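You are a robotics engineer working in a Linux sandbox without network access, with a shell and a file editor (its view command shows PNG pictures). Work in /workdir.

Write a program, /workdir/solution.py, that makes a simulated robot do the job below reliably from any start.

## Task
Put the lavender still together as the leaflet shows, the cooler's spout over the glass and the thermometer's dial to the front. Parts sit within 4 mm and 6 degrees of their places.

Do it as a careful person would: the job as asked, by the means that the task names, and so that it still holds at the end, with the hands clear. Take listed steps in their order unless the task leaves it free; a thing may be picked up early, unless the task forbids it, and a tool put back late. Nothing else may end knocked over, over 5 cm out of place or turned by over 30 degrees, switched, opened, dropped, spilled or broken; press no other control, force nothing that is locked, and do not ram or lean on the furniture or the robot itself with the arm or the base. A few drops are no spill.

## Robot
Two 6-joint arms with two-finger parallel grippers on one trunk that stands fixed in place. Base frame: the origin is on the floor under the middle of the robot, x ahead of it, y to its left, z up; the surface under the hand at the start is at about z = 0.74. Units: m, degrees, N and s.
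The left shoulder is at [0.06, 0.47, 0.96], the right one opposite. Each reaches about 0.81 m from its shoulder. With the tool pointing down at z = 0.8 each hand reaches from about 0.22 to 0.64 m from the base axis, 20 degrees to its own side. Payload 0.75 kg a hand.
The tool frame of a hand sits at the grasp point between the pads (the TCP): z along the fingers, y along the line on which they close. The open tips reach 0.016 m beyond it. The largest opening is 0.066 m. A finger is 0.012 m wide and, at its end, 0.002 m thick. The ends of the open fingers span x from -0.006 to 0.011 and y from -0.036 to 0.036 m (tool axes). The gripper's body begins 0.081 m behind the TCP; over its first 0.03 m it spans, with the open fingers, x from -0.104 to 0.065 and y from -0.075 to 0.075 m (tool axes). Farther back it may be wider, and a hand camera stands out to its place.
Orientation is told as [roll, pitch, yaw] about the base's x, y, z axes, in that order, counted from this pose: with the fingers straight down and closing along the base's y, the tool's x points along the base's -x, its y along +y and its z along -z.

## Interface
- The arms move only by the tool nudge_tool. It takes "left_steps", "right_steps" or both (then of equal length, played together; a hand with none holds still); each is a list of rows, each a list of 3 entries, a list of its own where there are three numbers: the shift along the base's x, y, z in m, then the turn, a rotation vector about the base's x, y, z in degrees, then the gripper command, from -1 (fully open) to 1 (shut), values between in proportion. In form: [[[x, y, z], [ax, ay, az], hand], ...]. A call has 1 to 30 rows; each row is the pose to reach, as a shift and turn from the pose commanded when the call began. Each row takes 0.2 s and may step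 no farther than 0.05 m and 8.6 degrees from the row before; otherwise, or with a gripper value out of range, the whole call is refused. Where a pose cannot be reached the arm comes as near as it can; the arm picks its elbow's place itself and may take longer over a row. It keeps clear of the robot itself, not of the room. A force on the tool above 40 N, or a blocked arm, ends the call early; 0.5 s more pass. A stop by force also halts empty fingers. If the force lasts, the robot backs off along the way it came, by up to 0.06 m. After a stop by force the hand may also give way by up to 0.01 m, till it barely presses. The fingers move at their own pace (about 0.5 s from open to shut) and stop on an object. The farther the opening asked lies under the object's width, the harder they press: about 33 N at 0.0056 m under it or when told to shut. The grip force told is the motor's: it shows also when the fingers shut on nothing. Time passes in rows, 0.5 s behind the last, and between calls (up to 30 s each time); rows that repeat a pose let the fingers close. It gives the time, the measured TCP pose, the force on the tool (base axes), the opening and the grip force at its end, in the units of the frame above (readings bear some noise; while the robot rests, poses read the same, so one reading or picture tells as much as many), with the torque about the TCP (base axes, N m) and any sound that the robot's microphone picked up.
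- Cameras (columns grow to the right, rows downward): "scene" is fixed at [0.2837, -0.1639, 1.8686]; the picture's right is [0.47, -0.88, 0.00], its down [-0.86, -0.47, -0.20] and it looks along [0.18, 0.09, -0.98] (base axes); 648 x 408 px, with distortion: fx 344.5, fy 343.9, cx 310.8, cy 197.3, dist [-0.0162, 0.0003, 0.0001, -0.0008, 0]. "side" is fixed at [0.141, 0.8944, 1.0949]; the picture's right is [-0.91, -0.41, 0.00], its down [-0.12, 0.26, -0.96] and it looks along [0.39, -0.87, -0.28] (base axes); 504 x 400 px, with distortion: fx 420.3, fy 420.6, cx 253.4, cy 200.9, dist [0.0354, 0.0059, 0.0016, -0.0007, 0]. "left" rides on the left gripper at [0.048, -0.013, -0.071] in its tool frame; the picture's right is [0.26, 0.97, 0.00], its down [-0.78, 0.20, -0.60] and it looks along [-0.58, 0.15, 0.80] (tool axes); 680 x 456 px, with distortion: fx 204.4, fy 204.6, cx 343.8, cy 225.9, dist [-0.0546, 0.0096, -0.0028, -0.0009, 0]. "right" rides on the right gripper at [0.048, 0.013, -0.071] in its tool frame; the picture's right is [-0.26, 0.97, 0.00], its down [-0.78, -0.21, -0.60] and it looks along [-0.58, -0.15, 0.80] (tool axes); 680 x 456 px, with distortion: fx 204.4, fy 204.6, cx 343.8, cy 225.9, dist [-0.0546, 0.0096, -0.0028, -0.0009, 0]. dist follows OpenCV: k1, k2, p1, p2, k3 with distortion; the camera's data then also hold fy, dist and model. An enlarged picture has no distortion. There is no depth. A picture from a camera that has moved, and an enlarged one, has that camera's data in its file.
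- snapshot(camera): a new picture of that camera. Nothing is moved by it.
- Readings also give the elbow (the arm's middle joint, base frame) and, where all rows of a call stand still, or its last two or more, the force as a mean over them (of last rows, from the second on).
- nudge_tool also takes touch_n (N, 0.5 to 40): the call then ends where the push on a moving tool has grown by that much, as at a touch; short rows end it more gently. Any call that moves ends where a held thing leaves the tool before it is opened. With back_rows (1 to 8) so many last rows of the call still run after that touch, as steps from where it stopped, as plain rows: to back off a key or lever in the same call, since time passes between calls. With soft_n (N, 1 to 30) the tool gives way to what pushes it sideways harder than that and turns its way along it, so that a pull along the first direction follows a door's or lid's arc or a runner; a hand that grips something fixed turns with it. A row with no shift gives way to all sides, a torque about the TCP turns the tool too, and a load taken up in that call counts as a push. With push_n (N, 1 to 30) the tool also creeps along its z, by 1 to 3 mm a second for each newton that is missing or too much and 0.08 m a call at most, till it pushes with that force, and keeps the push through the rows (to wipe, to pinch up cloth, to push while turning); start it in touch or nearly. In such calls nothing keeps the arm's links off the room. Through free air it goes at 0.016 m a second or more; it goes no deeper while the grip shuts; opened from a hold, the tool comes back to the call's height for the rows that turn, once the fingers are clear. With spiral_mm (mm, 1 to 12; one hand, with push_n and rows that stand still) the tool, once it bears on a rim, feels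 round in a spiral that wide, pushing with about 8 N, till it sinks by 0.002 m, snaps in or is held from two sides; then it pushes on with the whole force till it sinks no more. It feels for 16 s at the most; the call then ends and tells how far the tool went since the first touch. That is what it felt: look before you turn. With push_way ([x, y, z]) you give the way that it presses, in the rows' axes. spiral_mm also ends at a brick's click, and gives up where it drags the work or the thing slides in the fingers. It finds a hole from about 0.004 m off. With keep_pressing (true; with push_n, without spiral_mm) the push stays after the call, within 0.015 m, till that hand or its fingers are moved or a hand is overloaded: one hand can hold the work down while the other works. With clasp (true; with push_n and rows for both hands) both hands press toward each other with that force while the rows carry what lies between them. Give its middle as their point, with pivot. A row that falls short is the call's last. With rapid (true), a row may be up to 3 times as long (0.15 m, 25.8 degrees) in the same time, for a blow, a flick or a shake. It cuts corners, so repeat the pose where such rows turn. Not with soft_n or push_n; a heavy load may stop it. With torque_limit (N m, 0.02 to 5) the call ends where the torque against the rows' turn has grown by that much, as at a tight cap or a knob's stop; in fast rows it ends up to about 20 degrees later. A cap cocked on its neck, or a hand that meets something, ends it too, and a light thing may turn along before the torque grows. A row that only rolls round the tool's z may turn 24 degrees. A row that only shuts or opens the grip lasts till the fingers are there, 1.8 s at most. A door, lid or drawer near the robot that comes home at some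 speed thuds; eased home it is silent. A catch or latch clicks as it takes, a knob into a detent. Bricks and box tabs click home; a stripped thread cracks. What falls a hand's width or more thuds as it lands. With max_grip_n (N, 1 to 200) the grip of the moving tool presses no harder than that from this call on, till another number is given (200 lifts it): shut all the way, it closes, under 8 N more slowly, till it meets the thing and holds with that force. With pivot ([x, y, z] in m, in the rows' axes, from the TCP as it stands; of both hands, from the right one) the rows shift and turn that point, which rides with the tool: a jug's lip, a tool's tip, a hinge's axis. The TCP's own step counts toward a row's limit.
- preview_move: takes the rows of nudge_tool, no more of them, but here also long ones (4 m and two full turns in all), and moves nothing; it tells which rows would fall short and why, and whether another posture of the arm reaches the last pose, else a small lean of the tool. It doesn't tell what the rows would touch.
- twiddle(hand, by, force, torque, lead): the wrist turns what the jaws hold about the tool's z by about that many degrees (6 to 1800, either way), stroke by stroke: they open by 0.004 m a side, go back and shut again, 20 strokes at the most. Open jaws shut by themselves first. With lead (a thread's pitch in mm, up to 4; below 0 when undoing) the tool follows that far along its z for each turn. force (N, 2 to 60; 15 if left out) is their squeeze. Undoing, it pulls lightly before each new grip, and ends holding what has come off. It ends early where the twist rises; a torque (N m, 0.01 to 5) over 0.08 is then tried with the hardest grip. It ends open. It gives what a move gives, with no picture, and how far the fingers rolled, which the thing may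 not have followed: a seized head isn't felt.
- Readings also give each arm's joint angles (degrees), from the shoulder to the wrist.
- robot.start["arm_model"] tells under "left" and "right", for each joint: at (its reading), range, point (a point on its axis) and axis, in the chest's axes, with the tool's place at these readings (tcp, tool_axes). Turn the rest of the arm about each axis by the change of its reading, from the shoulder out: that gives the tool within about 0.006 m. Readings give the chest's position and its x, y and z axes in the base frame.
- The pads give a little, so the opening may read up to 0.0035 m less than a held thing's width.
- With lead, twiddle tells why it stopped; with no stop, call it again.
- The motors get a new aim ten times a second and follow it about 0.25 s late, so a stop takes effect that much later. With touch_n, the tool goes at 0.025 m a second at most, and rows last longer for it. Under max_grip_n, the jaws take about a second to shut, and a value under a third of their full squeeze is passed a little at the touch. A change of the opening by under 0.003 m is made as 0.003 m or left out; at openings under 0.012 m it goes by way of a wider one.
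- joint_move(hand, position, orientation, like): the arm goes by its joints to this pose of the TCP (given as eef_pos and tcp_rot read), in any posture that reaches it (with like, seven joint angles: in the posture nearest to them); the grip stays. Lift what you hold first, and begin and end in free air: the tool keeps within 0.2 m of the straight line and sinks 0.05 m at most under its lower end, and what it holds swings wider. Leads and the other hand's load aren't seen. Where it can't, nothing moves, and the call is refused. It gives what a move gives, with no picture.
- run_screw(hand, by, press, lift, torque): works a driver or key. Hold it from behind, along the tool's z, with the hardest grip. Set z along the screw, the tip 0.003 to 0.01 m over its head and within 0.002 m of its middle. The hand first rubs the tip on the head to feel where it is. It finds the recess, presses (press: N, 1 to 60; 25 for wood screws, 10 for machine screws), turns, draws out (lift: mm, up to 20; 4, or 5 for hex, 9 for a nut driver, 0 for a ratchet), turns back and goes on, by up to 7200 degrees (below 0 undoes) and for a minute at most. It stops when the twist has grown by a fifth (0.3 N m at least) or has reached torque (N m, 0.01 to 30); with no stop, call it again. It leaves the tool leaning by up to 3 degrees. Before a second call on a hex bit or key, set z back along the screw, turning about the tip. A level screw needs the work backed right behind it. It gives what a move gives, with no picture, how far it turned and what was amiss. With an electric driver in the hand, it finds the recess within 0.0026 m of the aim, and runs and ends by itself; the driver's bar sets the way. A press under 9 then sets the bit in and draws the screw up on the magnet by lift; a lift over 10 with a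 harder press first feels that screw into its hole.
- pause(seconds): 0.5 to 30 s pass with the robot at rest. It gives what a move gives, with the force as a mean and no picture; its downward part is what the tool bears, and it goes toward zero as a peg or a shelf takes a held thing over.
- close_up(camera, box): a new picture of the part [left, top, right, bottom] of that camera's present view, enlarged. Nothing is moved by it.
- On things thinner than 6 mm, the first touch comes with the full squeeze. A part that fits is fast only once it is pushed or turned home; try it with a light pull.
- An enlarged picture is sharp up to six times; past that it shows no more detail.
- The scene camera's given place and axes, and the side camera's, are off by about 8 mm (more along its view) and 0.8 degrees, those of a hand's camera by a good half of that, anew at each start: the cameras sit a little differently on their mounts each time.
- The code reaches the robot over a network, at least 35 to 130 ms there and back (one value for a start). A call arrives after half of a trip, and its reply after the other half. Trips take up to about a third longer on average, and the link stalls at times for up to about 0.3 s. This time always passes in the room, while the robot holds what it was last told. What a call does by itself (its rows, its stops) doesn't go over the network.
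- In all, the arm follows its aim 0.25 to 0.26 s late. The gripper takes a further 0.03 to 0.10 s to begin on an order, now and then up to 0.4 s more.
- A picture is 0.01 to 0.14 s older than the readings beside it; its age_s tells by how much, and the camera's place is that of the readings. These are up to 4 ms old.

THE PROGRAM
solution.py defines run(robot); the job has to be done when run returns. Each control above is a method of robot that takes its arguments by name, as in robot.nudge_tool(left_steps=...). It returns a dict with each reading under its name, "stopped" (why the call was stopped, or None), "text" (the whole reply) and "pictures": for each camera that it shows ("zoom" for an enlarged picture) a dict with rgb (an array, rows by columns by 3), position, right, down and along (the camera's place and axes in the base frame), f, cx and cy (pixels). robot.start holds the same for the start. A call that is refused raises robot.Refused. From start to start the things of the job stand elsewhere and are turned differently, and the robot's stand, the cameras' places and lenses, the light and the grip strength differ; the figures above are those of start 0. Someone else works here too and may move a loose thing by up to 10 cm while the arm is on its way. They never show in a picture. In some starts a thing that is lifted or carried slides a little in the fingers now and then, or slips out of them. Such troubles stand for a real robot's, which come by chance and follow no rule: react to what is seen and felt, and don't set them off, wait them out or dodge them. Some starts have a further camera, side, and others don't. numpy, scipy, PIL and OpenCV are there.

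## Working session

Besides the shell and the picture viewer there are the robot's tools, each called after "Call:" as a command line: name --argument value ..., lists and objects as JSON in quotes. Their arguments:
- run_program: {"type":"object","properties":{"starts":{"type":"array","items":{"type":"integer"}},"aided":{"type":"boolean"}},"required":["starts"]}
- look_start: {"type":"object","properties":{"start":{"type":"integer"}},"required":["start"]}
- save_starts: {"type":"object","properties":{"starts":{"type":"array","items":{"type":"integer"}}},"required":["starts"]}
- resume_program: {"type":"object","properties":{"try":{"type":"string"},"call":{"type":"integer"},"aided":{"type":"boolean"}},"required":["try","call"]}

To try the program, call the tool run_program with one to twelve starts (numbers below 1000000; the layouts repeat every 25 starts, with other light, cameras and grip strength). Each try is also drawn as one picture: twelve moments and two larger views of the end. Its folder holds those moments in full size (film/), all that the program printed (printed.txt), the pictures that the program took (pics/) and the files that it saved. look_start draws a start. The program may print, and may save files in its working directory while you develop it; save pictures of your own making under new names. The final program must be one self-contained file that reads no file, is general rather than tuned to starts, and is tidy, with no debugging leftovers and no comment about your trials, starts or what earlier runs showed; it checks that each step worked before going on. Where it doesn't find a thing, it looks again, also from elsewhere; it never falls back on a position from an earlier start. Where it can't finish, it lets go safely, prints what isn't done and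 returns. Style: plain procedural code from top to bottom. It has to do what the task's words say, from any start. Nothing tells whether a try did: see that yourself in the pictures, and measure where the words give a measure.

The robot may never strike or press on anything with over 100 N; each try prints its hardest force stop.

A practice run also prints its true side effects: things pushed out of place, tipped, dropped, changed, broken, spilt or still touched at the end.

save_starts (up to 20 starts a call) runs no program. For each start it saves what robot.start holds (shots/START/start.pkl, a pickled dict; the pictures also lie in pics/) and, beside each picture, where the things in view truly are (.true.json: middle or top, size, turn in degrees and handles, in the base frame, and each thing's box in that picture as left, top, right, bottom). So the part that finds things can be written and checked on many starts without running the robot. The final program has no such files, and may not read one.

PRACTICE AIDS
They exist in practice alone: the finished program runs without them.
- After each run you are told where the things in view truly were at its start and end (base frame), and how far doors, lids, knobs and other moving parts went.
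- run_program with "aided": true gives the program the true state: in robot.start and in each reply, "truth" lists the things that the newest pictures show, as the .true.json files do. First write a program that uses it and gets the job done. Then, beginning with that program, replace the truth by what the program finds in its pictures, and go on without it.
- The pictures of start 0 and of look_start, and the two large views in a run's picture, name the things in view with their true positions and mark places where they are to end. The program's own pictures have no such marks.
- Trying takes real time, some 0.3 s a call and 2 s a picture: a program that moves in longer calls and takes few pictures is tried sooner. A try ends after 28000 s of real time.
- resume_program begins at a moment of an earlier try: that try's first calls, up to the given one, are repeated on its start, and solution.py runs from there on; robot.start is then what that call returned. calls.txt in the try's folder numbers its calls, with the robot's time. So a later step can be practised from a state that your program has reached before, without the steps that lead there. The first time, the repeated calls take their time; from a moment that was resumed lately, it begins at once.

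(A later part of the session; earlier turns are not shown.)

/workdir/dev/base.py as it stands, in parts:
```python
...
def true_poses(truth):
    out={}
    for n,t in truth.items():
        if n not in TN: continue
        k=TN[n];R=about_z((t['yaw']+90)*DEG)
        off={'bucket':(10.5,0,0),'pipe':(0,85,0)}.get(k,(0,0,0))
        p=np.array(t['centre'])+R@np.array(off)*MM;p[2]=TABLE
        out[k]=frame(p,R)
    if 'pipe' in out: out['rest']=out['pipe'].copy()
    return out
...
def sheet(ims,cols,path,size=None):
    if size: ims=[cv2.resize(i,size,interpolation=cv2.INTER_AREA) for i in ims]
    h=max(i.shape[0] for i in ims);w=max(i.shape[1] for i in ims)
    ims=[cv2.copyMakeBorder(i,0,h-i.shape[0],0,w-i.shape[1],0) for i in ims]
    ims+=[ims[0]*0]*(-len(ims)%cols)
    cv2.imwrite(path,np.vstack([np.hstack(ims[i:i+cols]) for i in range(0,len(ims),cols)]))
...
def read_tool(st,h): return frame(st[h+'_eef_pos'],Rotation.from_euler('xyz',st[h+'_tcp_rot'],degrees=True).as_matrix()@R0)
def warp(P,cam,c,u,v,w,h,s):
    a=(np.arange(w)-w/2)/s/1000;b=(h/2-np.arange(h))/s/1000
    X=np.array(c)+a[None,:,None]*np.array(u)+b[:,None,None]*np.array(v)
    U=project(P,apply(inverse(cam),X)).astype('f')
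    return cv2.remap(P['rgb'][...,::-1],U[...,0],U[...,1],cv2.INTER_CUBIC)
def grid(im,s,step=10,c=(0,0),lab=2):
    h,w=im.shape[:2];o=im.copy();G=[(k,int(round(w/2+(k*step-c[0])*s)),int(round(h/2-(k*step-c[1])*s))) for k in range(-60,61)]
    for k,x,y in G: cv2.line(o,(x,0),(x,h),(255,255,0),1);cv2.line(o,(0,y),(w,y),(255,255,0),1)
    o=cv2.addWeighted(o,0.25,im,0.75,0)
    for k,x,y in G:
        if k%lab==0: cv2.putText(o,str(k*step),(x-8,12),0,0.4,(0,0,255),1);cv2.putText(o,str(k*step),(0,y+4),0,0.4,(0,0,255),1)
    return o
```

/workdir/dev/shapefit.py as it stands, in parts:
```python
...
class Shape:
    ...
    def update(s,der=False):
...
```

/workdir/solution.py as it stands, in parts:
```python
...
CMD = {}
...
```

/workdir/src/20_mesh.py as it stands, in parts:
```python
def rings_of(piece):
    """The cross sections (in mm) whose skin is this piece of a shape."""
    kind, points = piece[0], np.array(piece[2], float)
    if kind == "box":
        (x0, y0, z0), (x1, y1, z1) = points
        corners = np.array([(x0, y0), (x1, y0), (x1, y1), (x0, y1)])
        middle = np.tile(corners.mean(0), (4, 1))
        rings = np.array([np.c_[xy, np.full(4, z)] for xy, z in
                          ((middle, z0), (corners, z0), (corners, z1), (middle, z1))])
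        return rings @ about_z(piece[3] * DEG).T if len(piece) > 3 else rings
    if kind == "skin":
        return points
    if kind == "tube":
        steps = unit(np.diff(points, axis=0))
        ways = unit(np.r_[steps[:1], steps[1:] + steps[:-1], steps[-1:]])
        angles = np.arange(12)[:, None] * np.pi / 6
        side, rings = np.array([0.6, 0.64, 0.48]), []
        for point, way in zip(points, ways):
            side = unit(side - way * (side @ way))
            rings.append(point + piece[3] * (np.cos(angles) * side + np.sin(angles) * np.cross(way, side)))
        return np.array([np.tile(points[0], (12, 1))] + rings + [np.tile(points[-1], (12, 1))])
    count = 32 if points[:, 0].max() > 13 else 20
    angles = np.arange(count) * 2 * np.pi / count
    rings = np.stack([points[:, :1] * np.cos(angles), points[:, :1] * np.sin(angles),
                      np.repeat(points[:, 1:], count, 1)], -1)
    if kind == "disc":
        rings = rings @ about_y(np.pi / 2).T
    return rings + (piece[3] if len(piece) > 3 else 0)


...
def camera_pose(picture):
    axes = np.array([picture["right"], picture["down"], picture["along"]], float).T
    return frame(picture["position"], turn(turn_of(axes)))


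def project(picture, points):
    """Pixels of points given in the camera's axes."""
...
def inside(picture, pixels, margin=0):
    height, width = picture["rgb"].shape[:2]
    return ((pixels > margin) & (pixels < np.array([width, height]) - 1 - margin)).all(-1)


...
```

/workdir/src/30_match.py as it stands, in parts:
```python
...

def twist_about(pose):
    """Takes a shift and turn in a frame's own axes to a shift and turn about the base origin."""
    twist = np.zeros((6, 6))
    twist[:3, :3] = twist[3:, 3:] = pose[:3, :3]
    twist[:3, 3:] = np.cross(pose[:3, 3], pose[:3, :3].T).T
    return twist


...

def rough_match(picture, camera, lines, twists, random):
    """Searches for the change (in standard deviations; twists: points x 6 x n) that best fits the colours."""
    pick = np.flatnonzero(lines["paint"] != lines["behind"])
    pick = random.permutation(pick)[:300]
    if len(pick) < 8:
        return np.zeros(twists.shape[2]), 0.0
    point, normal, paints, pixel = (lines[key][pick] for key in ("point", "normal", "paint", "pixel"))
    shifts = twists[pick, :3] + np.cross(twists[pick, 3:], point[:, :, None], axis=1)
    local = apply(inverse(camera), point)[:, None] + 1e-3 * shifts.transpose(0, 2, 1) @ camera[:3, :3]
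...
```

```bash
cd /workdir && cat > src/00_head.py <<'E'
import cv2
import numpy as np
from scipy.spatial.transform import Rotation

MM = 0.001
DEG = np.pi / 180
TABLE = 0.74


# ---------------------------------------------------------------- geometry

def turn(vector):
    return Rotation.from_rotvec(vector).as_matrix()


def turn_of(matrix):
    return Rotation.from_matrix(matrix).as_rotvec()


def about(axis, angle):
    """Rotation matrices about the axis "x", "y" or "z"."""
    k = "xyz".index(axis)
    i, j = (k + 1) % 3, (k + 2) % 3
    axes = np.zeros(np.shape(angle) + (3, 3))
    axes[..., k, k] = 1
    axes[..., i, i] = axes[..., j, j] = np.cos(angle)
    axes[..., j, i], axes[..., i, j] = np.sin(angle), -np.sin(angle)
    return axes


def frame(position=(0, 0, 0), axes=np.eye(3)):
    pose = np.zeros(np.broadcast_shapes(np.shape(position)[:-1], np.shape(axes)[:-2]) + (4, 4))
    pose[..., :3, :3], pose[..., :3, 3], pose[..., 3, 3] = axes, position, 1
    return pose


def inverse(pose):
    axes = np.swapaxes(pose[..., :3, :3], -1, -2)
    return frame(-(axes @ pose[..., :3, 3:])[..., 0], axes)


def apply(pose, points):
    origin = pose[..., None, :3, 3] if pose.ndim > 2 else pose[:3, 3]
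    return np.asarray(points) @ np.swapaxes(pose[..., :3, :3], -1, -2) + origin


def unit(vectors):
    return vectors / np.maximum(np.linalg.norm(vectors, axis=-1, keepdims=True), 1e-12)


def wrap(angle, period=2 * np.pi):
    return (angle + period / 2) % period - period / 2


def yaw_of(pose):
    return np.arctan2(pose[..., 1, 0] - pose[..., 0, 1], pose[..., 0, 0] + pose[..., 1, 1])


def moved(pose, change):
    """The pose after a shift and turn in its own axes."""
    return pose @ frame(change[:3], turn(change[3:]))


def twist_about(pose):
    """Takes a shift and turn in a frame's own axes to a shift and turn about the base origin."""
    twist = np.zeros((6, 6))
    twist[:3, :3] = twist[3:, 3:] = pose[:3, :3]
    twist[:3, 3:] = np.cross(pose[:3, 3], pose[:3, :3].T).T
    return twist
E
python - <<'E'
import re
s=open('/workdir/src/20_mesh.py').read()
s=s.replace('about_z(piece[3] * DEG)','about("z", piece[3] * DEG)').replace('about_y(np.pi / 2)','about("y", np.pi / 2)')
open('/workdir/src/20_mesh.py','w').write(s)
s=open('/workdir/src/30_match.py').read()
a=s.index('def twist_about');b=s.index('def rough_match')
open('/workdir/src/30_match.py','w').write(s[:a]+s[b:])
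s=open('/workdir/dev/base.py').read()
s=s.replace("about_z((t['yaw']+90)*DEG)","about('z',(t['yaw']+90)*DEG)")
open('/workdir/dev/base.py','w').write(s)
E
cat > src/40_arm.py <<'E'


# ---------------------------------------------------------------- the arms

HANDS = ("left", "right")
SHOULDER = {"left": np.array([0.06, 0.47, 0.96]), "right": np.array([0.06, -0.47, 0.96])}
UPPER_ARM, FOREARM, WRIST = np.array([0.06, 0, 0.3]), 0.3, 0.1997
POINTING_DOWN = np.diag([-1.0, 1.0, -1.0])
LOWEST = np.array([-100, -60, 24, -150, 12, -165]) * DEG
HIGHEST = np.array([100, 66, 160, 150, 120, 165]) * DEG
SAG = np.array([0, 2.0, 1.3, 2.3, 1.3, 0]) * DEG
STICKING = np.array([0.14, 0.09, 0.42, 0.14, 0.2, 0.11]) * DEG
STICKING_WITH_LEVER = np.array([0, 1.25, 0, 0, 0, 0]) * DEG


def aimed(azimuth, tilt):
    """Axes of a tool that closes level and is raised by tilt from straight down toward azimuth."""
    return about("z", azimuth) @ about("y", -tilt) @ POINTING_DOWN


def linkage(hand, joints):
    """The tool's pose, and each joint's axis and a point on it."""
    q1, q2, q3, q4, q5, q6 = np.moveaxis(joints, -1, 0)
    swing = about("z", q1)
    forearm = swing @ about("y", q2 + q3)
    rolled = forearm @ about("z", q4)
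    tool = rolled @ about("y", q5) @ about("z", q6)
    elbow = SHOULDER[hand] + swing @ about("y", q2) @ UPPER_ARM
    wrist = elbow + FOREARM * forearm[..., 2]
    shoulder = np.broadcast_to(SHOULDER[hand], elbow.shape)
    axes = np.stack([swing[..., 2], swing[..., 1], swing[..., 1], forearm[..., 2], rolled[..., 1], tool[..., 2]], -2)
    points = np.stack([shoulder, shoulder, elbow, wrist, wrist, wrist], -2)
    return frame(wrist + WRIST * tool[..., 2], tool), axes, points


def joints_for(hand, pose):
    wrist = pose[..., :3, 3] - WRIST * pose[..., :3, 2] - SHOULDER[hand]
    span, upper = np.linalg.norm(wrist, axis=-1), np.linalg.norm(UPPER_ARM)
    q1 = np.arctan2(wrist[..., 1], wrist[..., 0])
    lean = np.arccos(wrist[..., 2] / span)
    q2 = lean - np.arccos(np.clip((upper ** 2 + span ** 2 - FOREARM ** 2) / (2 * upper * span), -1, 1))
    q2 = q2 - np.arctan2(UPPER_ARM[0], UPPER_ARM[2])
    pitch = lean + np.arccos(np.clip((FOREARM ** 2 + span ** 2 - upper ** 2) / (2 * FOREARM * span), -1, 1))
    rest = about("y", -pitch) @ about("z", -q1) @ pose[..., :3, :3]
    return np.stack([q1, q2, pitch - q2, np.arctan2(rest[..., 1, 2], rest[..., 0, 2]),
                     np.arccos(np.clip(rest[..., 2, 2], -1, 1)), np.arctan2(rest[..., 2, 1], -rest[..., 2, 0])], -1)


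def give_of(hand, joints):
    """How far each joint sags below its command, and how far friction lets it stay from there."""
    tool, axes, points = linkage(hand, joints)
    lever = (np.cross(tool[..., None, :3, 3] - points, (0, 0, -1)) * axes).sum(-1)
    return SAG * lever, STICKING + STICKING_WITH_LEVER * np.abs(lever)
E
cat > dev/servo_test.py <<'E'
import pickle
ST={};CMD={}
def note(r): ST.update({k:v for k,v in r.items() if k!='pictures'});return r
def read(h): return frame(ST[h+'_eef_pos'],Rotation.from_euler('xyz',ST[h+'_tcp_rot'],degrees=True).as_matrix()@POINTING_DOWN)
def jump(robot,h,q):
    T=linkage(h,q)[0];CMD[h]=T
    note(robot.joint_move(hand=h,position=T[:3,3].tolist(),orientation=Rotation.from_matrix(T[:3,:3]@POINTING_DOWN).as_euler('xyz',degrees=True).tolist()))
def play(robot,h,qs):
    T=linkage(h,np.array(qs))[0];C=CMD[h];CMD[h]=T[-1]
    note(robot.nudge_tool(**{h+'_steps':[[(t[:3,3]-C[:3,3]).tolist(),(turn_of(t[:3,:3]@C[:3,:3].T)/DEG).tolist(),-1] for t in T]}))
def run(robot):
    note(robot.start);h='left';rng=np.random.default_rng(0);REC=[]
    jump(robot,'right',joints_for('right',frame([.15,-.25,1.15],aimed(70*DEG,0))))
    R=aimed(-40*DEG,35*DEG);p=np.array([.53,.085,1.0]);jump(robot,h,joints_for(h,frame(p,R)))
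    for trial in range(7):
        for v in range(4):
            goal=frame(p+rng.uniform(-1,1,3)*[.01,.01,.02],R);t=joints_for(h,goal);sag,band=give_of(h,t)
            q=joints_for(h,read(h));way=np.tanh((t-q)/(.15*DEG))
            play(robot,h,[q+(t-q)*f-sag+band*way*.9 for f in (.25,.5,.75,1,1)]+[t-sag])
            E=[];bias=np.zeros(6)
            for i in range(6):
                q=joints_for(h,read(h));e=t-q;E.append(np.r_[(read(h)[:3,3]-goal[:3,3])/MM,-e/DEG])
                if i==5: break
                c=t-sag+bias
                if v==0: play(robot,h,[c+np.clip(5*e,-band,band)]*2+[c])
                if v==1: jump(robot,h,c+np.clip(5*e,-band,band))
                if v==2: play(robot,h,[c+np.clip(5*e,-band,band)]*2)
                if v==3: play(robot,h,[c+np.clip(3*e,-.7*band,.7*band)]*8)
                bias+=.3*e
            REC.append((v,E))
    pickle.dump(REC,open('servo.pkl','wb'))
E
cat src/00_head.py src/40_arm.py dev/servo_test.py > solution.py
```

```text
(no output)
```

Call:
run_program --starts '[0,4]'

```text
start 0: the program ran to its end; ended at 240 s after 170 calls; force stops 0; side effects: none; picture: runs/012_start0/film.png
truly, at the start (base frame, m): spirit burner middle [0.653, 0.38, 0.761], turned -104.0 degrees; stove ring middle [0.402, 0.441, 0.769], turned -100.0 degrees; still pot middle [0.421, 0.23, 0.784], turned 3.0 degrees; still column middle [0.548, 0.336, 0.765], turned -92.0 degrees; lavender sieve middle [0.439, -0.481, 0.771], turned -122.0 degrees; onion dome middle [0.619, 0.237, 0.783], turned -111.0 degrees; catch glass middle [0.573, -0.422, 0.766], turned -92.0 degrees; cooler pedestal middle [0.454, -0.355, 0.777], turned -90.0 degrees; cooler bucket middle [0.485, -0.253, 0.782],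 turned -93.0 degrees; cooling coil middle [0.375, -0.304, 0.792], turned -88.0 degrees; swan neck pipe middle [0.668, -0.373, 0.821], turned -98.0 degrees; dial thermometer middle [0.687, -0.243, 0.788], turned -98.0 degrees
truly, at the end (base frame, m): spirit burner middle [0.653, 0.38, 0.761], turned -104.0 degrees; stove ring middle [0.402, 0.441, 0.769], turned -100.0 degrees; still pot middle [0.421, 0.23, 0.784], turned 3.0 degrees; still column middle [0.548, 0.336, 0.765], turned -92.0 degrees; lavender sieve middle [0.439, -0.481, 0.771], turned -122.0 degrees; onion dome middle [0.619, 0.237, 0.783], turned -111.0 degrees; catch glass middle [0.573, -0.422, 0.766], turned -92.0 degrees; cooler pedestal middle [0.454, -0.355, 0.777], turned -90.0 degrees; cooler bucket middle [0.485, -0.253, 0.782], turned -93.0 degrees; cooling coil middle [0.375, -0.304, 0.792], turned -88.0 degrees; swan neck pipe middle [0.668, -0.373, 0.821], turned -98.0 degrees; dial thermometer middle [0.687, -0.243, 0.788], turned -98.0 degrees; leaflet middle [0.854, 0.257, 0.873], turned -82.0 degrees

start 4: the program ran to its end; ended at 238 s after 170 calls; force stops 0; side effects: none; picture: runs/012_start4/film.png
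truly, at the start (base frame, m): spirit burner middle [0.654, 0.44, 0.761], turned -64.0 degrees; stove ring middle [0.368, 0.396, 0.769], turned -105.0 degrees; still pot middle [0.413, 0.234, 0.784], turned 21.0 degrees; still column middle [0.511, 0.403, 0.765], turned -86.0 degrees; lavender sieve middle [0.425, -0.478, 0.771], turned -109.0 degrees; onion dome middle [0.624, 0.28, 0.783], turned -130.0 degrees; catch glass middle [0.587, -0.491, 0.766], turned -91.0 degrees; cooler pedestal middle [0.505, -0.37, 0.777], turned -74.0 degrees; cooler bucket middle [0.397, -0.221, 0.782], turned -97.0 degrees; cooling coil middle [0.4, -0.333, 0.792], turned -58.0 degrees; swan neck pipe middle [0.719, -0.305, 0.821], turned -66.0 degrees; dial thermometer middle [0.666, -0.186, 0.788], turned -66.0 degrees
truly, at the end (base frame, m): spirit burner middle [0.654, 0.44, 0.761], turned -64.0 degrees; stove ring middle [0.368, 0.396, 0.769], turned -105.0 degrees; still pot middle [0.413, 0.234, 0.784], turned 21.0 degrees; still column middle [0.511, 0.403, 0.765], turned -86.0 degrees; lavender sieve middle [0.425, -0.478, 0.771], turned -109.0 degrees; onion dome middle [0.624, 0.28, 0.783], turned -130.0 degrees; catch glass middle [0.587, -0.491, 0.766], turned -91.0 degrees; cooler pedestal middle [0.505, -0.37, 0.777], turned -74.0 degrees; cooler bucket middle [0.397, -0.221, 0.782], turned -97.0 degrees; cooling coil middle [0.4, -0.333, 0.792], turned -58.0 degrees; swan neck pipe middle [0.719, -0.305, 0.821], turned -66.0 degrees; dial thermometer middle [0.666, -0.186, 0.788], turned -66.0 degrees
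```

```bash
cd /workdir && python - <<'E'
import pickle,numpy as np
np.set_printoptions(suppress=True, precision=2, linewidth=200)
R=sum([pickle.load(open(f'runs/012_start{s}/servo.pkl','rb')) for s in (0,4)],[])
for v in range(4):
    E=np.array([e for k,e in R if k==v]);print('V',v);print(np.sqrt((E**2).mean(0)))
    print('mean',E[:,-1].mean(0))
E
```

```text
V 0
[[0.9  0.85 1.88 0.11 0.24 0.31 0.17 0.29 0.23]
 [0.61 0.75 1.16 0.1  0.14 0.19 0.18 0.2  0.23]
 [0.73 0.64 1.23 0.1  0.12 0.25 0.2  0.19 0.22]
 [0.85 0.54 1.01 0.08 0.08 0.2  0.2  0.16 0.2 ]
 [0.68 0.6  0.72 0.06 0.07 0.15 0.26 0.16 0.25]
 [0.51 0.64 1.04 0.08 0.06 0.15 0.18 0.19 0.22]]
mean [ 0.04  0.11 -0.52 -0.    0.02  0.05  0.05 -0.05 -0.05]
V 1
[[0.65 0.9  1.63 0.08 0.16 0.25 0.19 0.19 0.19]
 [0.5  0.45 1.19 0.06 0.1  0.18 0.16 0.17 0.19]
 [0.4  0.5  0.88 0.05 0.06 0.14 0.16 0.23 0.21]
 [0.41 0.47 1.22 0.04 0.07 0.18 0.19 0.21 0.19]
 [0.49 0.39 0.8  0.04 0.06 0.13 0.25 0.17 0.22]
 [0.47 0.38 0.83 0.04 0.04 0.14 0.2  0.22 0.2 ]]
mean [ 0.21 -0.07  0.15  0.02 -0.    0.01 -0.05 -0.09  0.04]
V 2
[[0.87 1.27 1.8  0.1  0.22 0.28 0.18 0.21 0.17]
 [0.55 0.97 1.83 0.06 0.16 0.35 0.17 0.28 0.25]
 [0.5  0.64 1.3  0.06 0.1  0.24 0.22 0.21 0.22]
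 [0.7  0.48 1.45 0.05 0.08 0.26 0.19 0.18 0.21]
 [0.68 0.71 1.67 0.06 0.09 0.3  0.19 0.21 0.2 ]
 [0.43 0.55 0.94 0.07 0.07 0.13 0.21 0.17 0.17]]
mean [ 0.04 -0.18  0.18 -0.03 -0.   -0.02  0.09 -0.03 -0.07]
V 3
[[0.74 0.57 1.83 0.07 0.1  0.3  0.18 0.26 0.18]
 [0.81 0.44 1.75 0.06 0.1  0.29 0.13 0.23 0.14]
 [0.48 0.34 0.87 0.04 0.09 0.22 0.14 0.26 0.12]
 [0.49 0.46 0.78 0.03 0.08 0.16 0.2  0.21 0.14]
 [0.43 0.36 1.17 0.04 0.05 0.21 0.18 0.25 0.18]
 [0.39 0.53 1.26 0.04 0.07 0.21 0.17 0.22 0.22]]
mean [-0.02  0.25 -0.   -0.01 -0.05  0.09  0.1  -0.06 -0.07]
```

```bash
cd /workdir
cat > dev/collect2.py <<'E'
def run(robot):
    note(robot.start);OUT={'truth':robot.start['truth'],'start':robot.start['pictures']}
    for h,s in (('left',1),('right',-1)): jump(robot,h,joints_for(h,frame([.15,s*.25,1.15],aimed(-s*70*DEG,0))))
    P=robot.snapshot(camera='scene')['pictures']['scene'];OUT['full']=P;OUT['zoom']=[]
    def zoom(pts):
        u=project(P,apply(inverse(camera_pose(P)),np.array(pts)));H,W=P['rgb'].shape[:2]
        b=np.r_[u.min(0),u.max(0)].clip(0,[W,H,W,H]).astype(int).tolist()
        return robot.close_up(camera='scene',box=b)['pictures']['zoom']
    for y0,y1 in ((-.65,.65),(-.62,-.1),(-.2,.2),(.1,.62)):
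        OUT['zoom'].append(zoom([(x,y,.76) for x in (.25,.85) for y in (y0,y1)]))
    OUT['grip']=[]
    if abs(OUT['truth'][0]['centre'][0]-.653)<.0005:
        for roll in (0,90,180-20):
            T=frame([.42,-.12,1.2],aimed(45*DEG,90*DEG)@about('z',roll*DEG));jump(robot,'right',joints_for('right',T));note(robot.pause(seconds=1))
            OUT['grip'].append((dict(ST),zoom(apply(T,[(x,y,z) for x in (-.1,.1) for y in (-.1,.1) for z in (-.27,0)]))))
    pickle.dump(OUT,open('data.pkl','wb'))
E
(cat src/00_head.py src/10_shapes.py src/20_mesh.py src/40_arm.py; sed '/^def run/,$d' dev/servo_test.py; cat dev/collect2.py) > solution.py
python - <<'E'
import json,glob
for s in range(25):
    for f in glob.glob(f'/workdir/shots/{s}/pics/*.true.json'):
        for t in json.load(open(f))['things']:
            if 'leaf' in t['name'] or 'rest' in t['name'] and s<9: print(s,f[-15:],t['name'],t['centre'],t['size'],t['yaw'],t['tilt'],t['foot_top_z'])
E
```

```text
3 _side.true.json pipe rest [0.763, -0.281, 0.79] [0.255, 0.052, 0.1] -60.0 0 [0.74, 0.84]
3 scene.true.json pipe rest [0.763, -0.281, 0.79] [0.255, 0.052, 0.1] -60.0 0 [0.74, 0.84]
3 right.true.json pipe rest [0.763, -0.281, 0.79] [0.255, 0.052, 0.1] -60.0 0 [0.74, 0.84]
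3 _left.true.json pipe rest [0.763, -0.281, 0.79] [0.255, 0.052, 0.1] -60.0 0 [0.74, 0.84]
7 _side.true.json pipe rest [0.659, -0.249, 0.79] [0.255, 0.052, 0.1] -95.0 0 [0.74, 0.84]
7 scene.true.json pipe rest [0.659, -0.249, 0.79] [0.255, 0.052, 0.1] -95.0 0 [0.74, 0.84]
7 right.true.json pipe rest [0.659, -0.249, 0.79] [0.255, 0.052, 0.1] -95.0 0 [0.74, 0.84]
7 _left.true.json pipe rest [0.659, -0.249, 0.79] [0.255, 0.052, 0.1] -95.0 0 [0.74, 0.84]
```

Call:
run_program --starts '[0,1,2,3,5,6]' --aided true

```text
start 0: the program ran to its end; ended at 16 s after 16 calls; force stops 0; side effects: none; picture: runs/013_start0/film.png
truly, at the start (base frame, m): spirit burner middle [0.653, 0.38, 0.761], turned -104.0 degrees; stove ring middle [0.402, 0.441, 0.769], turned -100.0 degrees; still pot middle [0.421, 0.23, 0.784], turned 3.0 degrees; still column middle [0.548, 0.336, 0.765], turned -92.0 degrees; lavender sieve middle [0.439, -0.481, 0.771], turned -122.0 degrees; onion dome middle [0.619, 0.237, 0.783], turned -111.0 degrees; catch glass middle [0.573, -0.422, 0.766], turned -92.0 degrees; cooler pedestal middle [0.454, -0.355, 0.777], turned -90.0 degrees; cooler bucket middle [0.485, -0.253, 0.782], turned -93.0 degrees; cooling coil middle [0.375, -0.304, 0.792], turned -88.0 degrees; swan neck pipe middle [0.668, -0.373, 0.821], turned -98.0 degrees; dial thermometer middle [0.687, -0.243, 0.788], turned -98.0 degrees
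truly, at the end (base frame, m): spirit burner middle [0.653, 0.38, 0.761], turned -104.0 degrees; stove ring middle [0.402, 0.441, 0.769], turned -100.0 degrees; still pot middle [0.421, 0.23, 0.784], turned 3.0 degrees; still column middle [0.548, 0.336, 0.765], turned -92.0 degrees; lavender sieve middle [0.439, -0.481, 0.771], turned -122.0 degrees; onion dome middle [0.619, 0.237, 0.783], turned -111.0 degrees; catch glass middle [0.573, -0.422, 0.766], turned -92.0 degrees; cooler pedestal middle [0.454, -0.355, 0.777], turned -90.0 degrees; cooler bucket middle [0.485, -0.253, 0.782], turned -93.0 degrees; cooling coil middle [0.375, -0.304, 0.792], turned -88.0 degrees; swan neck pipe middle [0.668, -0.373, 0.821], turned -98.0 degrees; dial thermometer middle [0.687, -0.243, 0.788], turned -98.0 degrees

start 1: the program ran to its end; ended at 3 s after 7 calls; force stops 0; side effects: none; picture: runs/013_start1/film.png
truly, at the start (base frame, m): spirit burner middle [0.675, 0.41, 0.761], turned -86.0 degrees; stove ring middle [0.437, 0.422, 0.769], turned -115.0 degrees; still pot middle [0.399, 0.226, 0.784], turned 3.0 degrees; still column middle [0.589, 0.417, 0.765], turned -90.0 degrees; lavender sieve middle [0.446, -0.442, 0.771], turned -67.0 degrees; onion dome middle [0.571, 0.262, 0.783], turned -54.0 degrees; catch glass middle [0.581, -0.367, 0.766], turned -112.0 degrees; cooler pedestal middle [0.46, -0.353, 0.777], turned -77.0 degrees; cooler bucket middle [0.534, -0.252, 0.782], turned -84.0 degrees; cooling coil middle [0.413, -0.245, 0.792], turned -123.0 degrees; swan neck pipe middle [0.722, -0.334, 0.821], turned -112.0 degrees; dial thermometer middle [0.771, -0.212, 0.788], turned -112.0 degrees
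truly, at the end (base frame, m): spirit burner middle [0.675, 0.41, 0.761], turned -86.0 degrees; stove ring middle [0.437, 0.422, 0.769], turned -115.0 degrees; still pot middle [0.399, 0.226, 0.784], turned 3.0 degrees; still column middle [0.589, 0.417, 0.765], turned -90.0 degrees; lavender sieve middle [0.446, -0.442, 0.771], turned -67.0 degrees; onion dome middle [0.571, 0.262, 0.783], turned -54.0 degrees; catch glass middle [0.581, -0.367, 0.766], turned -112.0 degrees; cooler pedestal middle [0.46, -0.353, 0.777], turned -77.0 degrees; cooler bucket middle [0.534, -0.252, 0.782], turned -84.0 degrees; cooling coil middle [0.413, -0.245, 0.792], turned -123.0 degrees; swan neck pipe middle [0.722, -0.334, 0.821], turned -112.0 degrees; dial thermometer middle [0.771, -0.212, 0.788], turned -112.0 degrees

start 2: the program ran to its end; ended at 4 s after 7 calls; force stops 0; side effects: none; picture: runs/013_start2/film.png
truly, at the start (base frame, m): spirit burner middle [0.649, 0.378, 0.761], turned -94.0 degrees; stove ring middle [0.458, 0.429, 0.769], turned -57.0 degrees; still pot middle [0.493, 0.238, 0.784], turned 3.0 degrees; still column middle [0.571, 0.413, 0.765], turned -93.0 degrees; lavender sieve middle [0.37, -0.458, 0.771], turned -86.0 degrees; onion dome middle [0.657, 0.19, 0.783], turned -120.0 degrees; catch glass middle [0.594, -0.433, 0.766], turned -79.0 degrees; cooler pedestal middle [0.48, -0.365, 0.777], turned -82.0 degrees; cooler bucket middle [0.507, -0.246, 0.782], turned -98.0 degrees; cooling coil middle [0.365, -0.312, 0.792], turned -89.0 degrees; swan neck pipe middle [0.696, -0.373, 0.821], turned -99.0 degrees; dial thermometer middle [0.716, -0.244, 0.788], turned -99.0 degrees
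truly, at the end (base frame, m): spirit burner middle [0.649, 0.378, 0.761], turned -94.0 degrees; stove ring middle [0.458, 0.429, 0.769], turned -57.0 degrees; still pot middle [0.493, 0.238, 0.784], turned 3.0 degrees; still column middle [0.571, 0.413, 0.765], turned -93.0 degrees; lavender sieve middle [0.37, -0.458, 0.771], turned -86.0 degrees; onion dome middle [0.657, 0.19, 0.783], turned -120.0 degrees; catch glass middle [0.594, -0.433, 0.766], turned -79.0 degrees; cooler pedestal middle [0.48, -0.365, 0.777], turned -82.0 degrees; cooler bucket middle [0.507, -0.246, 0.782], turned -98.0 degrees; cooling coil middle [0.365, -0.312, 0.792], turned -89.0 degrees; swan neck pipe middle [0.696, -0.373, 0.821], turned -99.0 degrees; dial thermometer middle [0.716, -0.244, 0.788], turned -99.0 degrees

start 3: the program ran to its end; ended at 4 s after 7 calls; force stops 0; side effects: none; picture: runs/013_start3/film.png
truly, at the start (base frame, m): spirit burner middle [0.649, 0.435, 0.761], turned -78.0 degrees; stove ring middle [0.431, 0.456, 0.769], turned -82.0 degrees; still pot middle [0.397, 0.249, 0.784], turned -15.0 degrees; still column middle [0.549, 0.39, 0.765], turned -102.0 degrees; lavender sieve middle [0.441, -0.456, 0.771], turned -63.0 degrees; onion dome middle [0.581, 0.262, 0.783], turned -99.0 degrees; catch glass middle [0.591, -0.434, 0.766], turned -83.0 degrees; cooler pedestal middle [0.606, -0.356, 0.777], turned -89.0 degrees; cooler bucket middle [0.528, -0.23, 0.782], turned -104.0 degrees; cooling coil middle [0.42, -0.362, 0.792], turned -96.0 degrees; swan neck pipe middle [0.771, -0.296, 0.821], turned -60.0 degrees; dial thermometer middle [0.706, -0.183, 0.788], turned -60.0 degrees; pipe rest middle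 [0.763, -0.281, 0.79], turned -60.0 degrees
truly, at the end (base frame, m): spirit burner middle [0.649, 0.435, 0.761], turned -78.0 degrees; stove ring middle [0.431, 0.456, 0.769], turned -82.0 degrees; still pot middle [0.397, 0.249, 0.784], turned -15.0 degrees; still column middle [0.549, 0.39, 0.765], turned -102.0 degrees; lavender sieve middle [0.441, -0.456, 0.771], turned -63.0 degrees; onion dome middle [0.581, 0.262, 0.783], turned -99.0 degrees; catch glass middle [0.591, -0.434, 0.766], turned -83.0 degrees; cooler pedestal middle [0.606, -0.356, 0.777], turned -89.0 degrees; cooler bucket middle [0.528, -0.23, 0.782], turned -104.0 degrees; cooling coil middle [0.42, -0.362, 0.792], turned -96.0 degrees; swan neck pipe middle [0.771, -0.296, 0.821], turned -60.0 degrees; dial thermometer middle [0.706, -0.183, 0.788], turned -60.0 degrees

start 5: the program ran to its end; ended at 5 s after 7 calls; force stops 0; side effects: none; picture: runs/013_start5/film.png
truly, at the start (base frame, m): spirit burner middle [0.664, 0.43, 0.761], turned -113.0 degrees; stove ring middle [0.403, 0.411, 0.769], turned -79.0 degrees; still pot middle [0.385, 0.253, 0.784], turned -30.0 degrees; still column middle [0.525, 0.416, 0.765], turned -117.0 degrees; lavender sieve middle [0.566, -0.481, 0.771], turned -99.0 degrees; onion dome middle [0.605, 0.213, 0.783], turned -123.0 degrees; catch glass middle [0.656, -0.439, 0.766], turned -67.0 degrees; cooler pedestal middle [0.533, -0.353, 0.777], turned -61.0 degrees; cooler bucket middle [0.408, -0.251, 0.782], turned -97.0 degrees; cooling coil middle [0.542, -0.234, 0.792], turned -128.0 degrees; swan neck pipe middle [0.687, -0.254, 0.821], turned -87.0 degrees; dial thermometer middle [0.679, -0.123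, 0.788], turned -87.0 degrees
truly, at the end (base frame, m): spirit burner middle [0.664, 0.43, 0.761], turned -113.0 degrees; stove ring middle [0.403, 0.411, 0.769], turned -79.0 degrees; still pot middle [0.385, 0.253, 0.784], turned -30.0 degrees; still column middle [0.525, 0.416, 0.765], turned -117.0 degrees; lavender sieve middle [0.566, -0.481, 0.771], turned -99.0 degrees; onion dome middle [0.605, 0.213, 0.783], turned -123.0 degrees; catch glass middle [0.656, -0.439, 0.766], turned -67.0 degrees; cooler pedestal middle [0.533, -0.353, 0.777], turned -61.0 degrees; cooler bucket middle [0.408, -0.251, 0.782], turned -97.0 degrees; cooling coil middle [0.542, -0.234, 0.792], turned -128.0 degrees; swan neck pipe middle [0.687, -0.254, 0.821], turned -87.0 degrees; dial thermometer middle [0.679, -0.123, 0.788], turned -87.0 degrees

start 6: the program ran to its end; ended at 4 s after 7 calls; force stops 0; side effects: none; picture: runs/013_start6/film.png
truly, at the start (base frame, m): spirit burner middle [0.661, 0.386, 0.761], turned -87.0 degrees; stove ring middle [0.39, 0.4, 0.769], turned -97.0 degrees; still pot middle [0.419, 0.23, 0.784], turned 9.0 degrees; still column middle [0.58, 0.384, 0.765], turned -102.0 degrees; lavender sieve middle [0.486, -0.405, 0.771], turned -108.0 degrees; onion dome middle [0.636, 0.249, 0.783], turned -56.0 degrees; catch glass middle [0.594, -0.473, 0.766], turned -109.0 degrees; cooler pedestal middle [0.554, -0.306, 0.777], turned -119.0 degrees; cooler bucket middle [0.355, -0.171, 0.782], turned -54.0 degrees; cooling coil middle [0.357, -0.343, 0.792], turned -77.0 degrees; swan neck pipe middle [0.69, -0.255, 0.821], turned -103.0 degrees; dial thermometer middle [0.718, -0.128, 0.788], turned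 -103.0 degrees
truly, at the end (base frame, m): spirit burner middle [0.661, 0.386, 0.761], turned -87.0 degrees; stove ring middle [0.39, 0.4, 0.769], turned -97.0 degrees; still pot middle [0.419, 0.23, 0.784], turned 9.0 degrees; still column middle [0.58, 0.384, 0.765], turned -102.0 degrees; lavender sieve middle [0.486, -0.405, 0.771], turned -108.0 degrees; onion dome middle [0.636, 0.249, 0.783], turned -56.0 degrees; catch glass middle [0.594, -0.473, 0.766], turned -109.0 degrees; cooler pedestal middle [0.554, -0.306, 0.777], turned -119.0 degrees; cooler bucket middle [0.355, -0.171, 0.782], turned -54.0 degrees; cooling coil middle [0.357, -0.343, 0.792], turned -77.0 degrees; swan neck pipe middle [0.69, -0.255, 0.821], turned -103.0 degrees; dial thermometer middle [0.718, -0.128, 0.788], turned -103.0 degrees
```

```bash
cd /workdir && python - <<'E'
exec(open('dev/base.py').read())
D=pickle.load(open('runs/013_start0/data.pkl','rb'))
print([ (z['rgb'].shape,round(z['f']),z['cx'],z['cy']) for z in D['zoom']], camera_pose(D['zoom'][1])-camera_pose(D['full']))
print(sorted(D['full']),sorted(D['zoom'][0]))
ims=[]
for (st,P),ax in zip(D['grip'],(1,0,1)):
    T=read_tool(st,'right');c=apply(T,[0,0,-.12])
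    im=warp(P,camera_pose(P),c,T[:3,2],T[:3,ax],900,700,3)
    im=(255*(im/255.)**.55).astype('u1')
    ims.append(grid(im,3,10,(-120,0)))
sheet(ims[:2],2,'v/a.png')
sheet([pickle.load(open(f'runs/013_start{s}/data.pkl','rb'))['zoom'][0]['rgb'][...,::-1] for s in (0,1,2,3,5,6)],3,'v/b.png')
E
```

```text
[((411, 648, 3), 421, 329.4, 216.8), ((411, 648, 3), 588, 171.7, 148.6), ((411, 648, 3), 677, 341.1, 243.5), ((411, 648, 3), 660, 516.8, 333.9)] [[0. 0. 0. 0.]
 [0. 0. 0. 0.]
 [0. 0. 0. 0.]
 [0. 0. 0. 0.]]
['age_s', 'along', 'cx', 'cy', 'dist', 'down', 'f', 'fy', 'model', 'position', 'rgb', 'right'] ['age_s', 'along', 'cx', 'cy', 'down', 'f', 'position', 'rgb', 'right']
```

View /workdir/v/a.png

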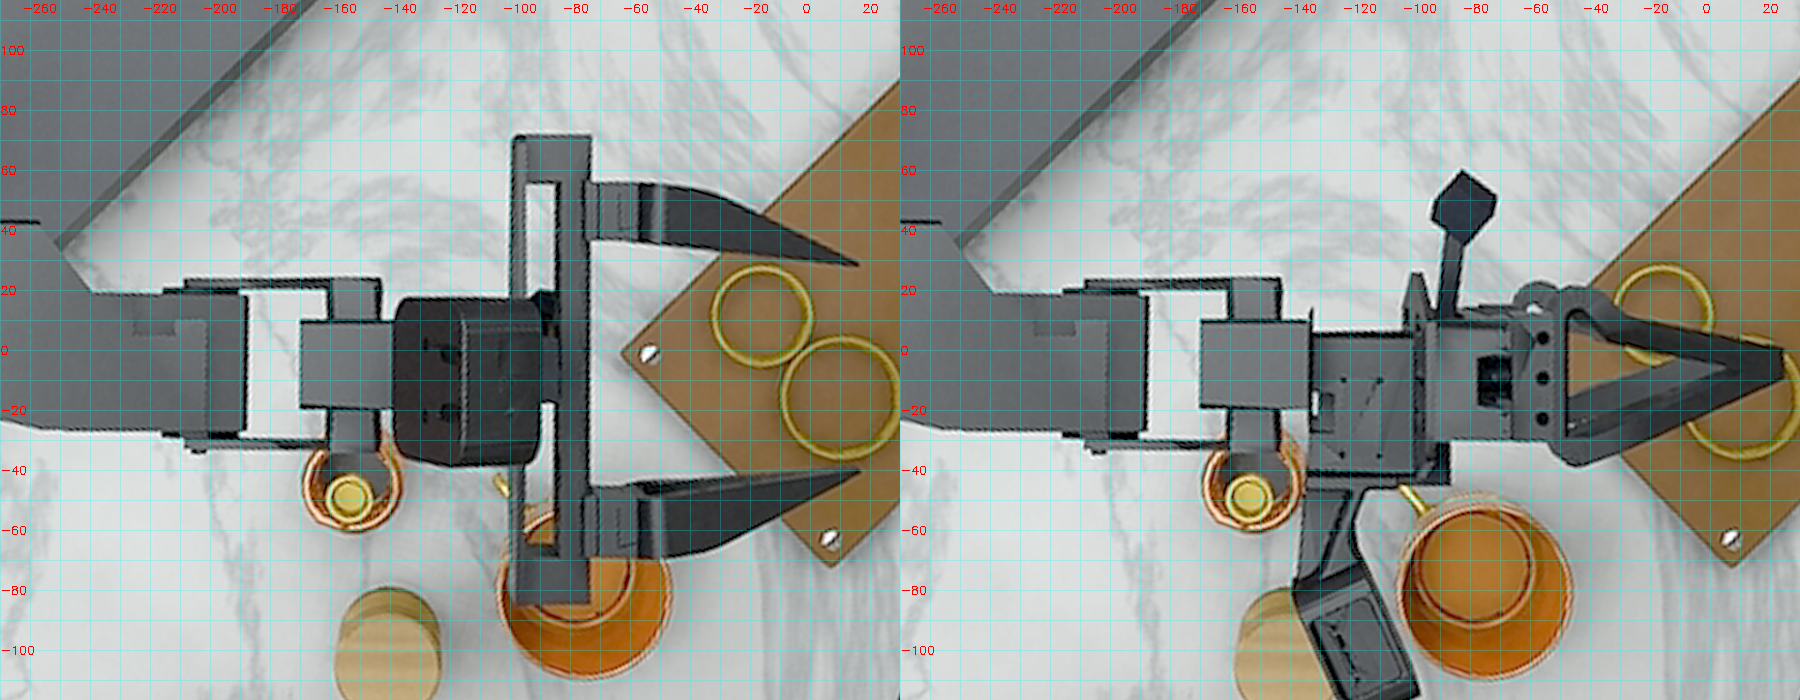

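View /workdir/v/b.png

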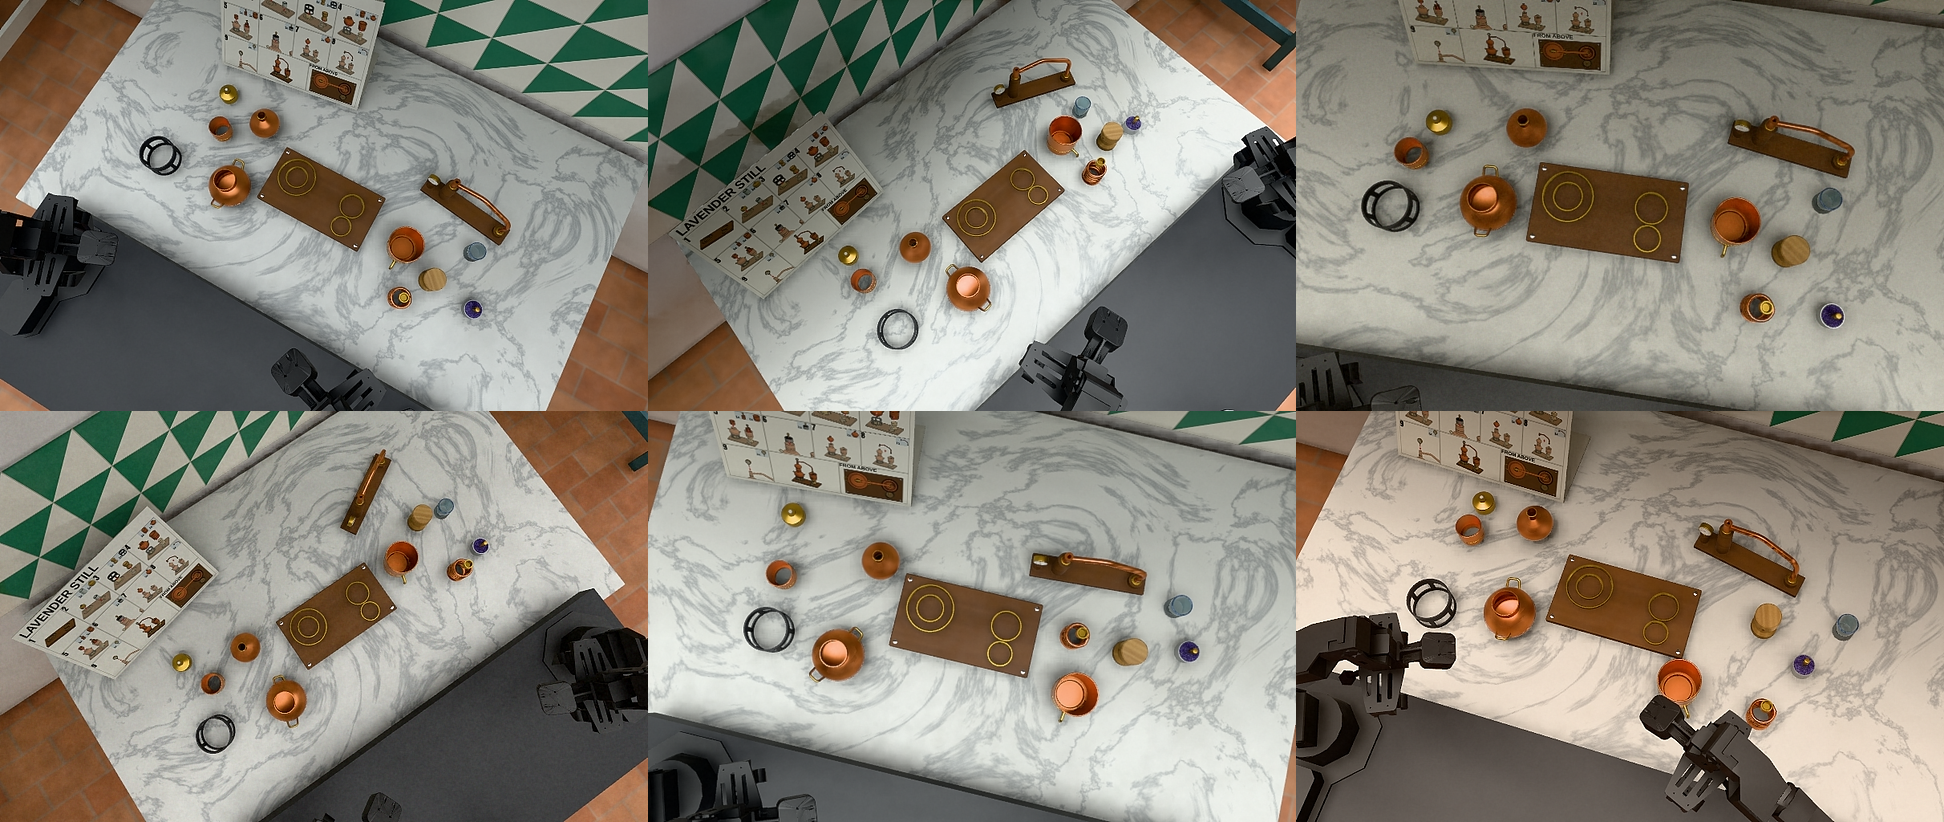

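```bash
cd /workdir && python - <<'E'
exec(open('dev/base.py').read())
C=[]
for s in range(25):
    S=pickle.load(open(f'shots/{s}/start.pkl','rb'));P=S['pictures']['scene'];C.append(P['position'])
    cam=camera_pose(P)
    g=np.array([(x,y,.76) for x in np.arange(.28,.86,.04) for y in np.arange(-.6,.61,.04)]);ins=inside(P,project(P,apply(inverse(cam),g)))
    m=inverse(read_tool(S,'right'))@camera_pose(S['pictures']['right'])
    print(s,np.array(P['position']),round(P['f']),P['rgb'].shape[:2],ins.mean().round(2),list(S['pictures']),m[:3,3]*1000,turn_of(m[:3,:3])/DEG,round(S['pictures']['right']['f']),S['pictures']['right']['rgb'].shape[:2],S['chest position'])
E
```

```text
0 [ 0.28 -0.16  1.87] 344 (408, 648) 1.0 ['scene', 'right', 'left', 'side'] [ 48.44  12.39 -70.24] [-25.77 -33.41 100.83] 204 (456, 680) [0.0, 0.0, 0.9601]
1 [0.26 0.32 1.91] 436 (408, 648) 0.99 ['scene', 'right', 'left', 'side'] [ 47.86  13.81 -69.86] [-25.54 -33.29 100.72] 204 (456, 680) [0.0, -0.0, 0.96]
2 [ 0.32 -0.05  1.9 ] 548 (408, 648) 1.0 ['scene', 'right', 'left', 'side'] [ 47.26  13.31 -70.16] [-25.62 -33.39 100.78] 204 (456, 680) [0.0, 0.0002, 0.9601]
3 [0.43 0.11 1.95] 412 (408, 648) 1.0 ['scene', 'right', 'left', 'side'] [ 48.69  12.81 -70.06] [-25.61 -33.38 100.83] 204 (456, 680) [0.0002, -0.0, 0.96]
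4 [0.34 0.19 1.88] 342 (408, 648) 1.0 ['scene', 'right', 'left', 'side'] [ 47.68  12.29 -69.68] [-25.77 -33.3  100.85] 204 (456, 680) [-0.0001, 0.0001, 0.9598]
5 [0.37 0.02 2.05] 524 (408, 648) 1.0 ['scene', 'right', 'left', 'side'] [ 48.92  11.83 -70.11] [-25.81 -33.47 100.78] 204 (456, 680) [-0.0001, 0.0001, 0.9602]
6 [-0.04 -0.21  2.25] 555 (408, 648) 1.0 ['scene', 'right', 'left', 'side'] [ 46.97  12.11 -69.85] [-25.72 -33.52 100.77] 204 (456, 680) [-0.0, 0.0, 0.9599]
7 [0.3  0.29 1.84] 356 (408, 648) 0.99 ['scene', 'right', 'left', 'side'] [ 48.21  13.51 -70.19] [-25.8  -33.29 100.83] 204 (456, 680) [-0.0001, 0.0, 0.9601]
8 [ 0.06 -0.01  2.28] 555 (408, 648) 1.0 ['scene', 'right', 'left', 'side'] [ 47.14  13.11 -69.84] [-25.7  -33.36 100.77] 204 (456, 680) [0.0, 0.0001, 0.9599]
9 [0.11 0.3  2.23] 555 (408, 648) 0.99 ['scene', 'right', 'left', 'side'] [ 48.14  13.49 -70.06] [-25.74 -33.39 100.86] 204 (456, 680) [-0.0002, 0.0002, 0.96]
10 [0.12 0.08 2.19] 555 (408, 648) 1.0 ['scene', 'right', 'left', 'side'] [ 49.11  13.34 -70.05] [-25.69 -33.36 100.8 ] 204 (456, 680) [0.0001, 0.0001, 0.96]
11 [0.67 0.02 1.9 ] 468 (408, 648) 1.0 ['scene', 'right', 'left', 'side'] [ 47.59  13.09 -70.1 ] [-25.71 -33.33 100.82] 204 (456, 680) [-0.0, 0.0, 0.9599]
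12 [ 0.66 -0.05  1.98] 393 (408, 648) 1.0 ['scene', 'right', 'left', 'side'] [ 47.33  13.27 -70.2 ] [-25.72 -33.43 100.77] 204 (456, 680) [0.0002, 0.0, 0.9601]
13 [0.27 0.24 1.86] 342 (408, 648) 1.0 ['scene', 'right', 'left', 'side'] [ 48.66  13.51 -70.15] [-25.84 -33.42 100.81] 204 (456, 680) [-0.0, -0.0003, 0.96]
14 [ 0.03 -0.28  2.22] 555 (408, 648) 1.0 ['scene', 'right', 'left', 'side'] [ 47.11  13.25 -69.95] [-25.66 -33.3  100.75] 204 (456, 680) [-0.0, 0.0, 0.96]
15 [ 0.31 -0.01  1.9 ] 502 (408, 648) 1.0 ['scene', 'right', 'left', 'side'] [ 47.74  11.59 -69.64] [-25.69 -33.22 100.83] 204 (456, 680) [-0.0001, 0.0001, 0.9601]
16 [ 0.19 -0.04  1.89] 466 (408, 648) 1.0 ['scene', 'right', 'left', 'side'] [ 47.51  13.43 -70.07] [-25.76 -33.31 100.86] 204 (456, 680) [0.0002, -0.0001, 0.96]
17 [0.29 0.22 1.9 ] 360 (408, 648) 1.0 ['scene', 'right', 'left', 'side'] [ 47.76  14.06 -69.52] [-25.75 -33.35 100.78] 204 (456, 680) [-0.0001, -0.0001, 0.9599]
18 [0.1  0.32 2.23] 555 (408, 648) 1.0 ['scene', 'right', 'left', 'side'] [ 48.77  11.61 -69.92] [-25.76 -33.39 100.9 ] 204 (456, 680) [-0.0, 0.0002, 0.9601]
19 [0.25 0.37 1.89] 391 (408, 648) 1.0 ['scene', 'right', 'left', 'side'] [ 48.76  12.42 -69.83] [-25.67 -33.34 100.75] 204 (456, 680) [0.0001, -0.0001, 0.9603]
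20 [0.12 0.02 1.89] 555 (408, 648) 1.0 ['scene', 'right', 'left', 'side'] [ 48.36  13.9  -69.97] [-25.75 -33.38 100.86] 204 (456, 680) [-0.0001, 0.0002, 0.9602]
21 [0.22 0.31 1.83] 354 (408, 648) 0.99 ['scene', 'right', 'left', 'side'] [ 47.48  13.81 -69.58] [-25.64 -33.42 100.84] 204 (456, 680) [-0.0001, -0.0, 0.96]
22 [ 0.54 -0.12  1.98] 333 (408, 648) 1.0 ['scene', 'right', 'left', 'side'] [ 48.29  11.39 -69.96] [-25.72 -33.37 100.75] 204 (456, 680) [-0.0001, 0.0, 0.9601]
23 [ 0.27 -0.28  1.9 ] 385 (408, 648) 1.0 ['scene', 'right', 'left', 'side'] [ 48.76  12.3  -69.76] [-25.64 -33.45 100.78] 204 (456, 680) [-0.0001, -0.0001, 0.96]
24 [ 0.16 -0.05  1.96] 433 (408, 648) 1.0 ['scene', 'right', 'left', 'side'] [ 47.86  13.83 -69.94] [-25.78 -33.34 100.7 ] 204 (456, 680) [0.0002, -0.0001, 0.9603]
```

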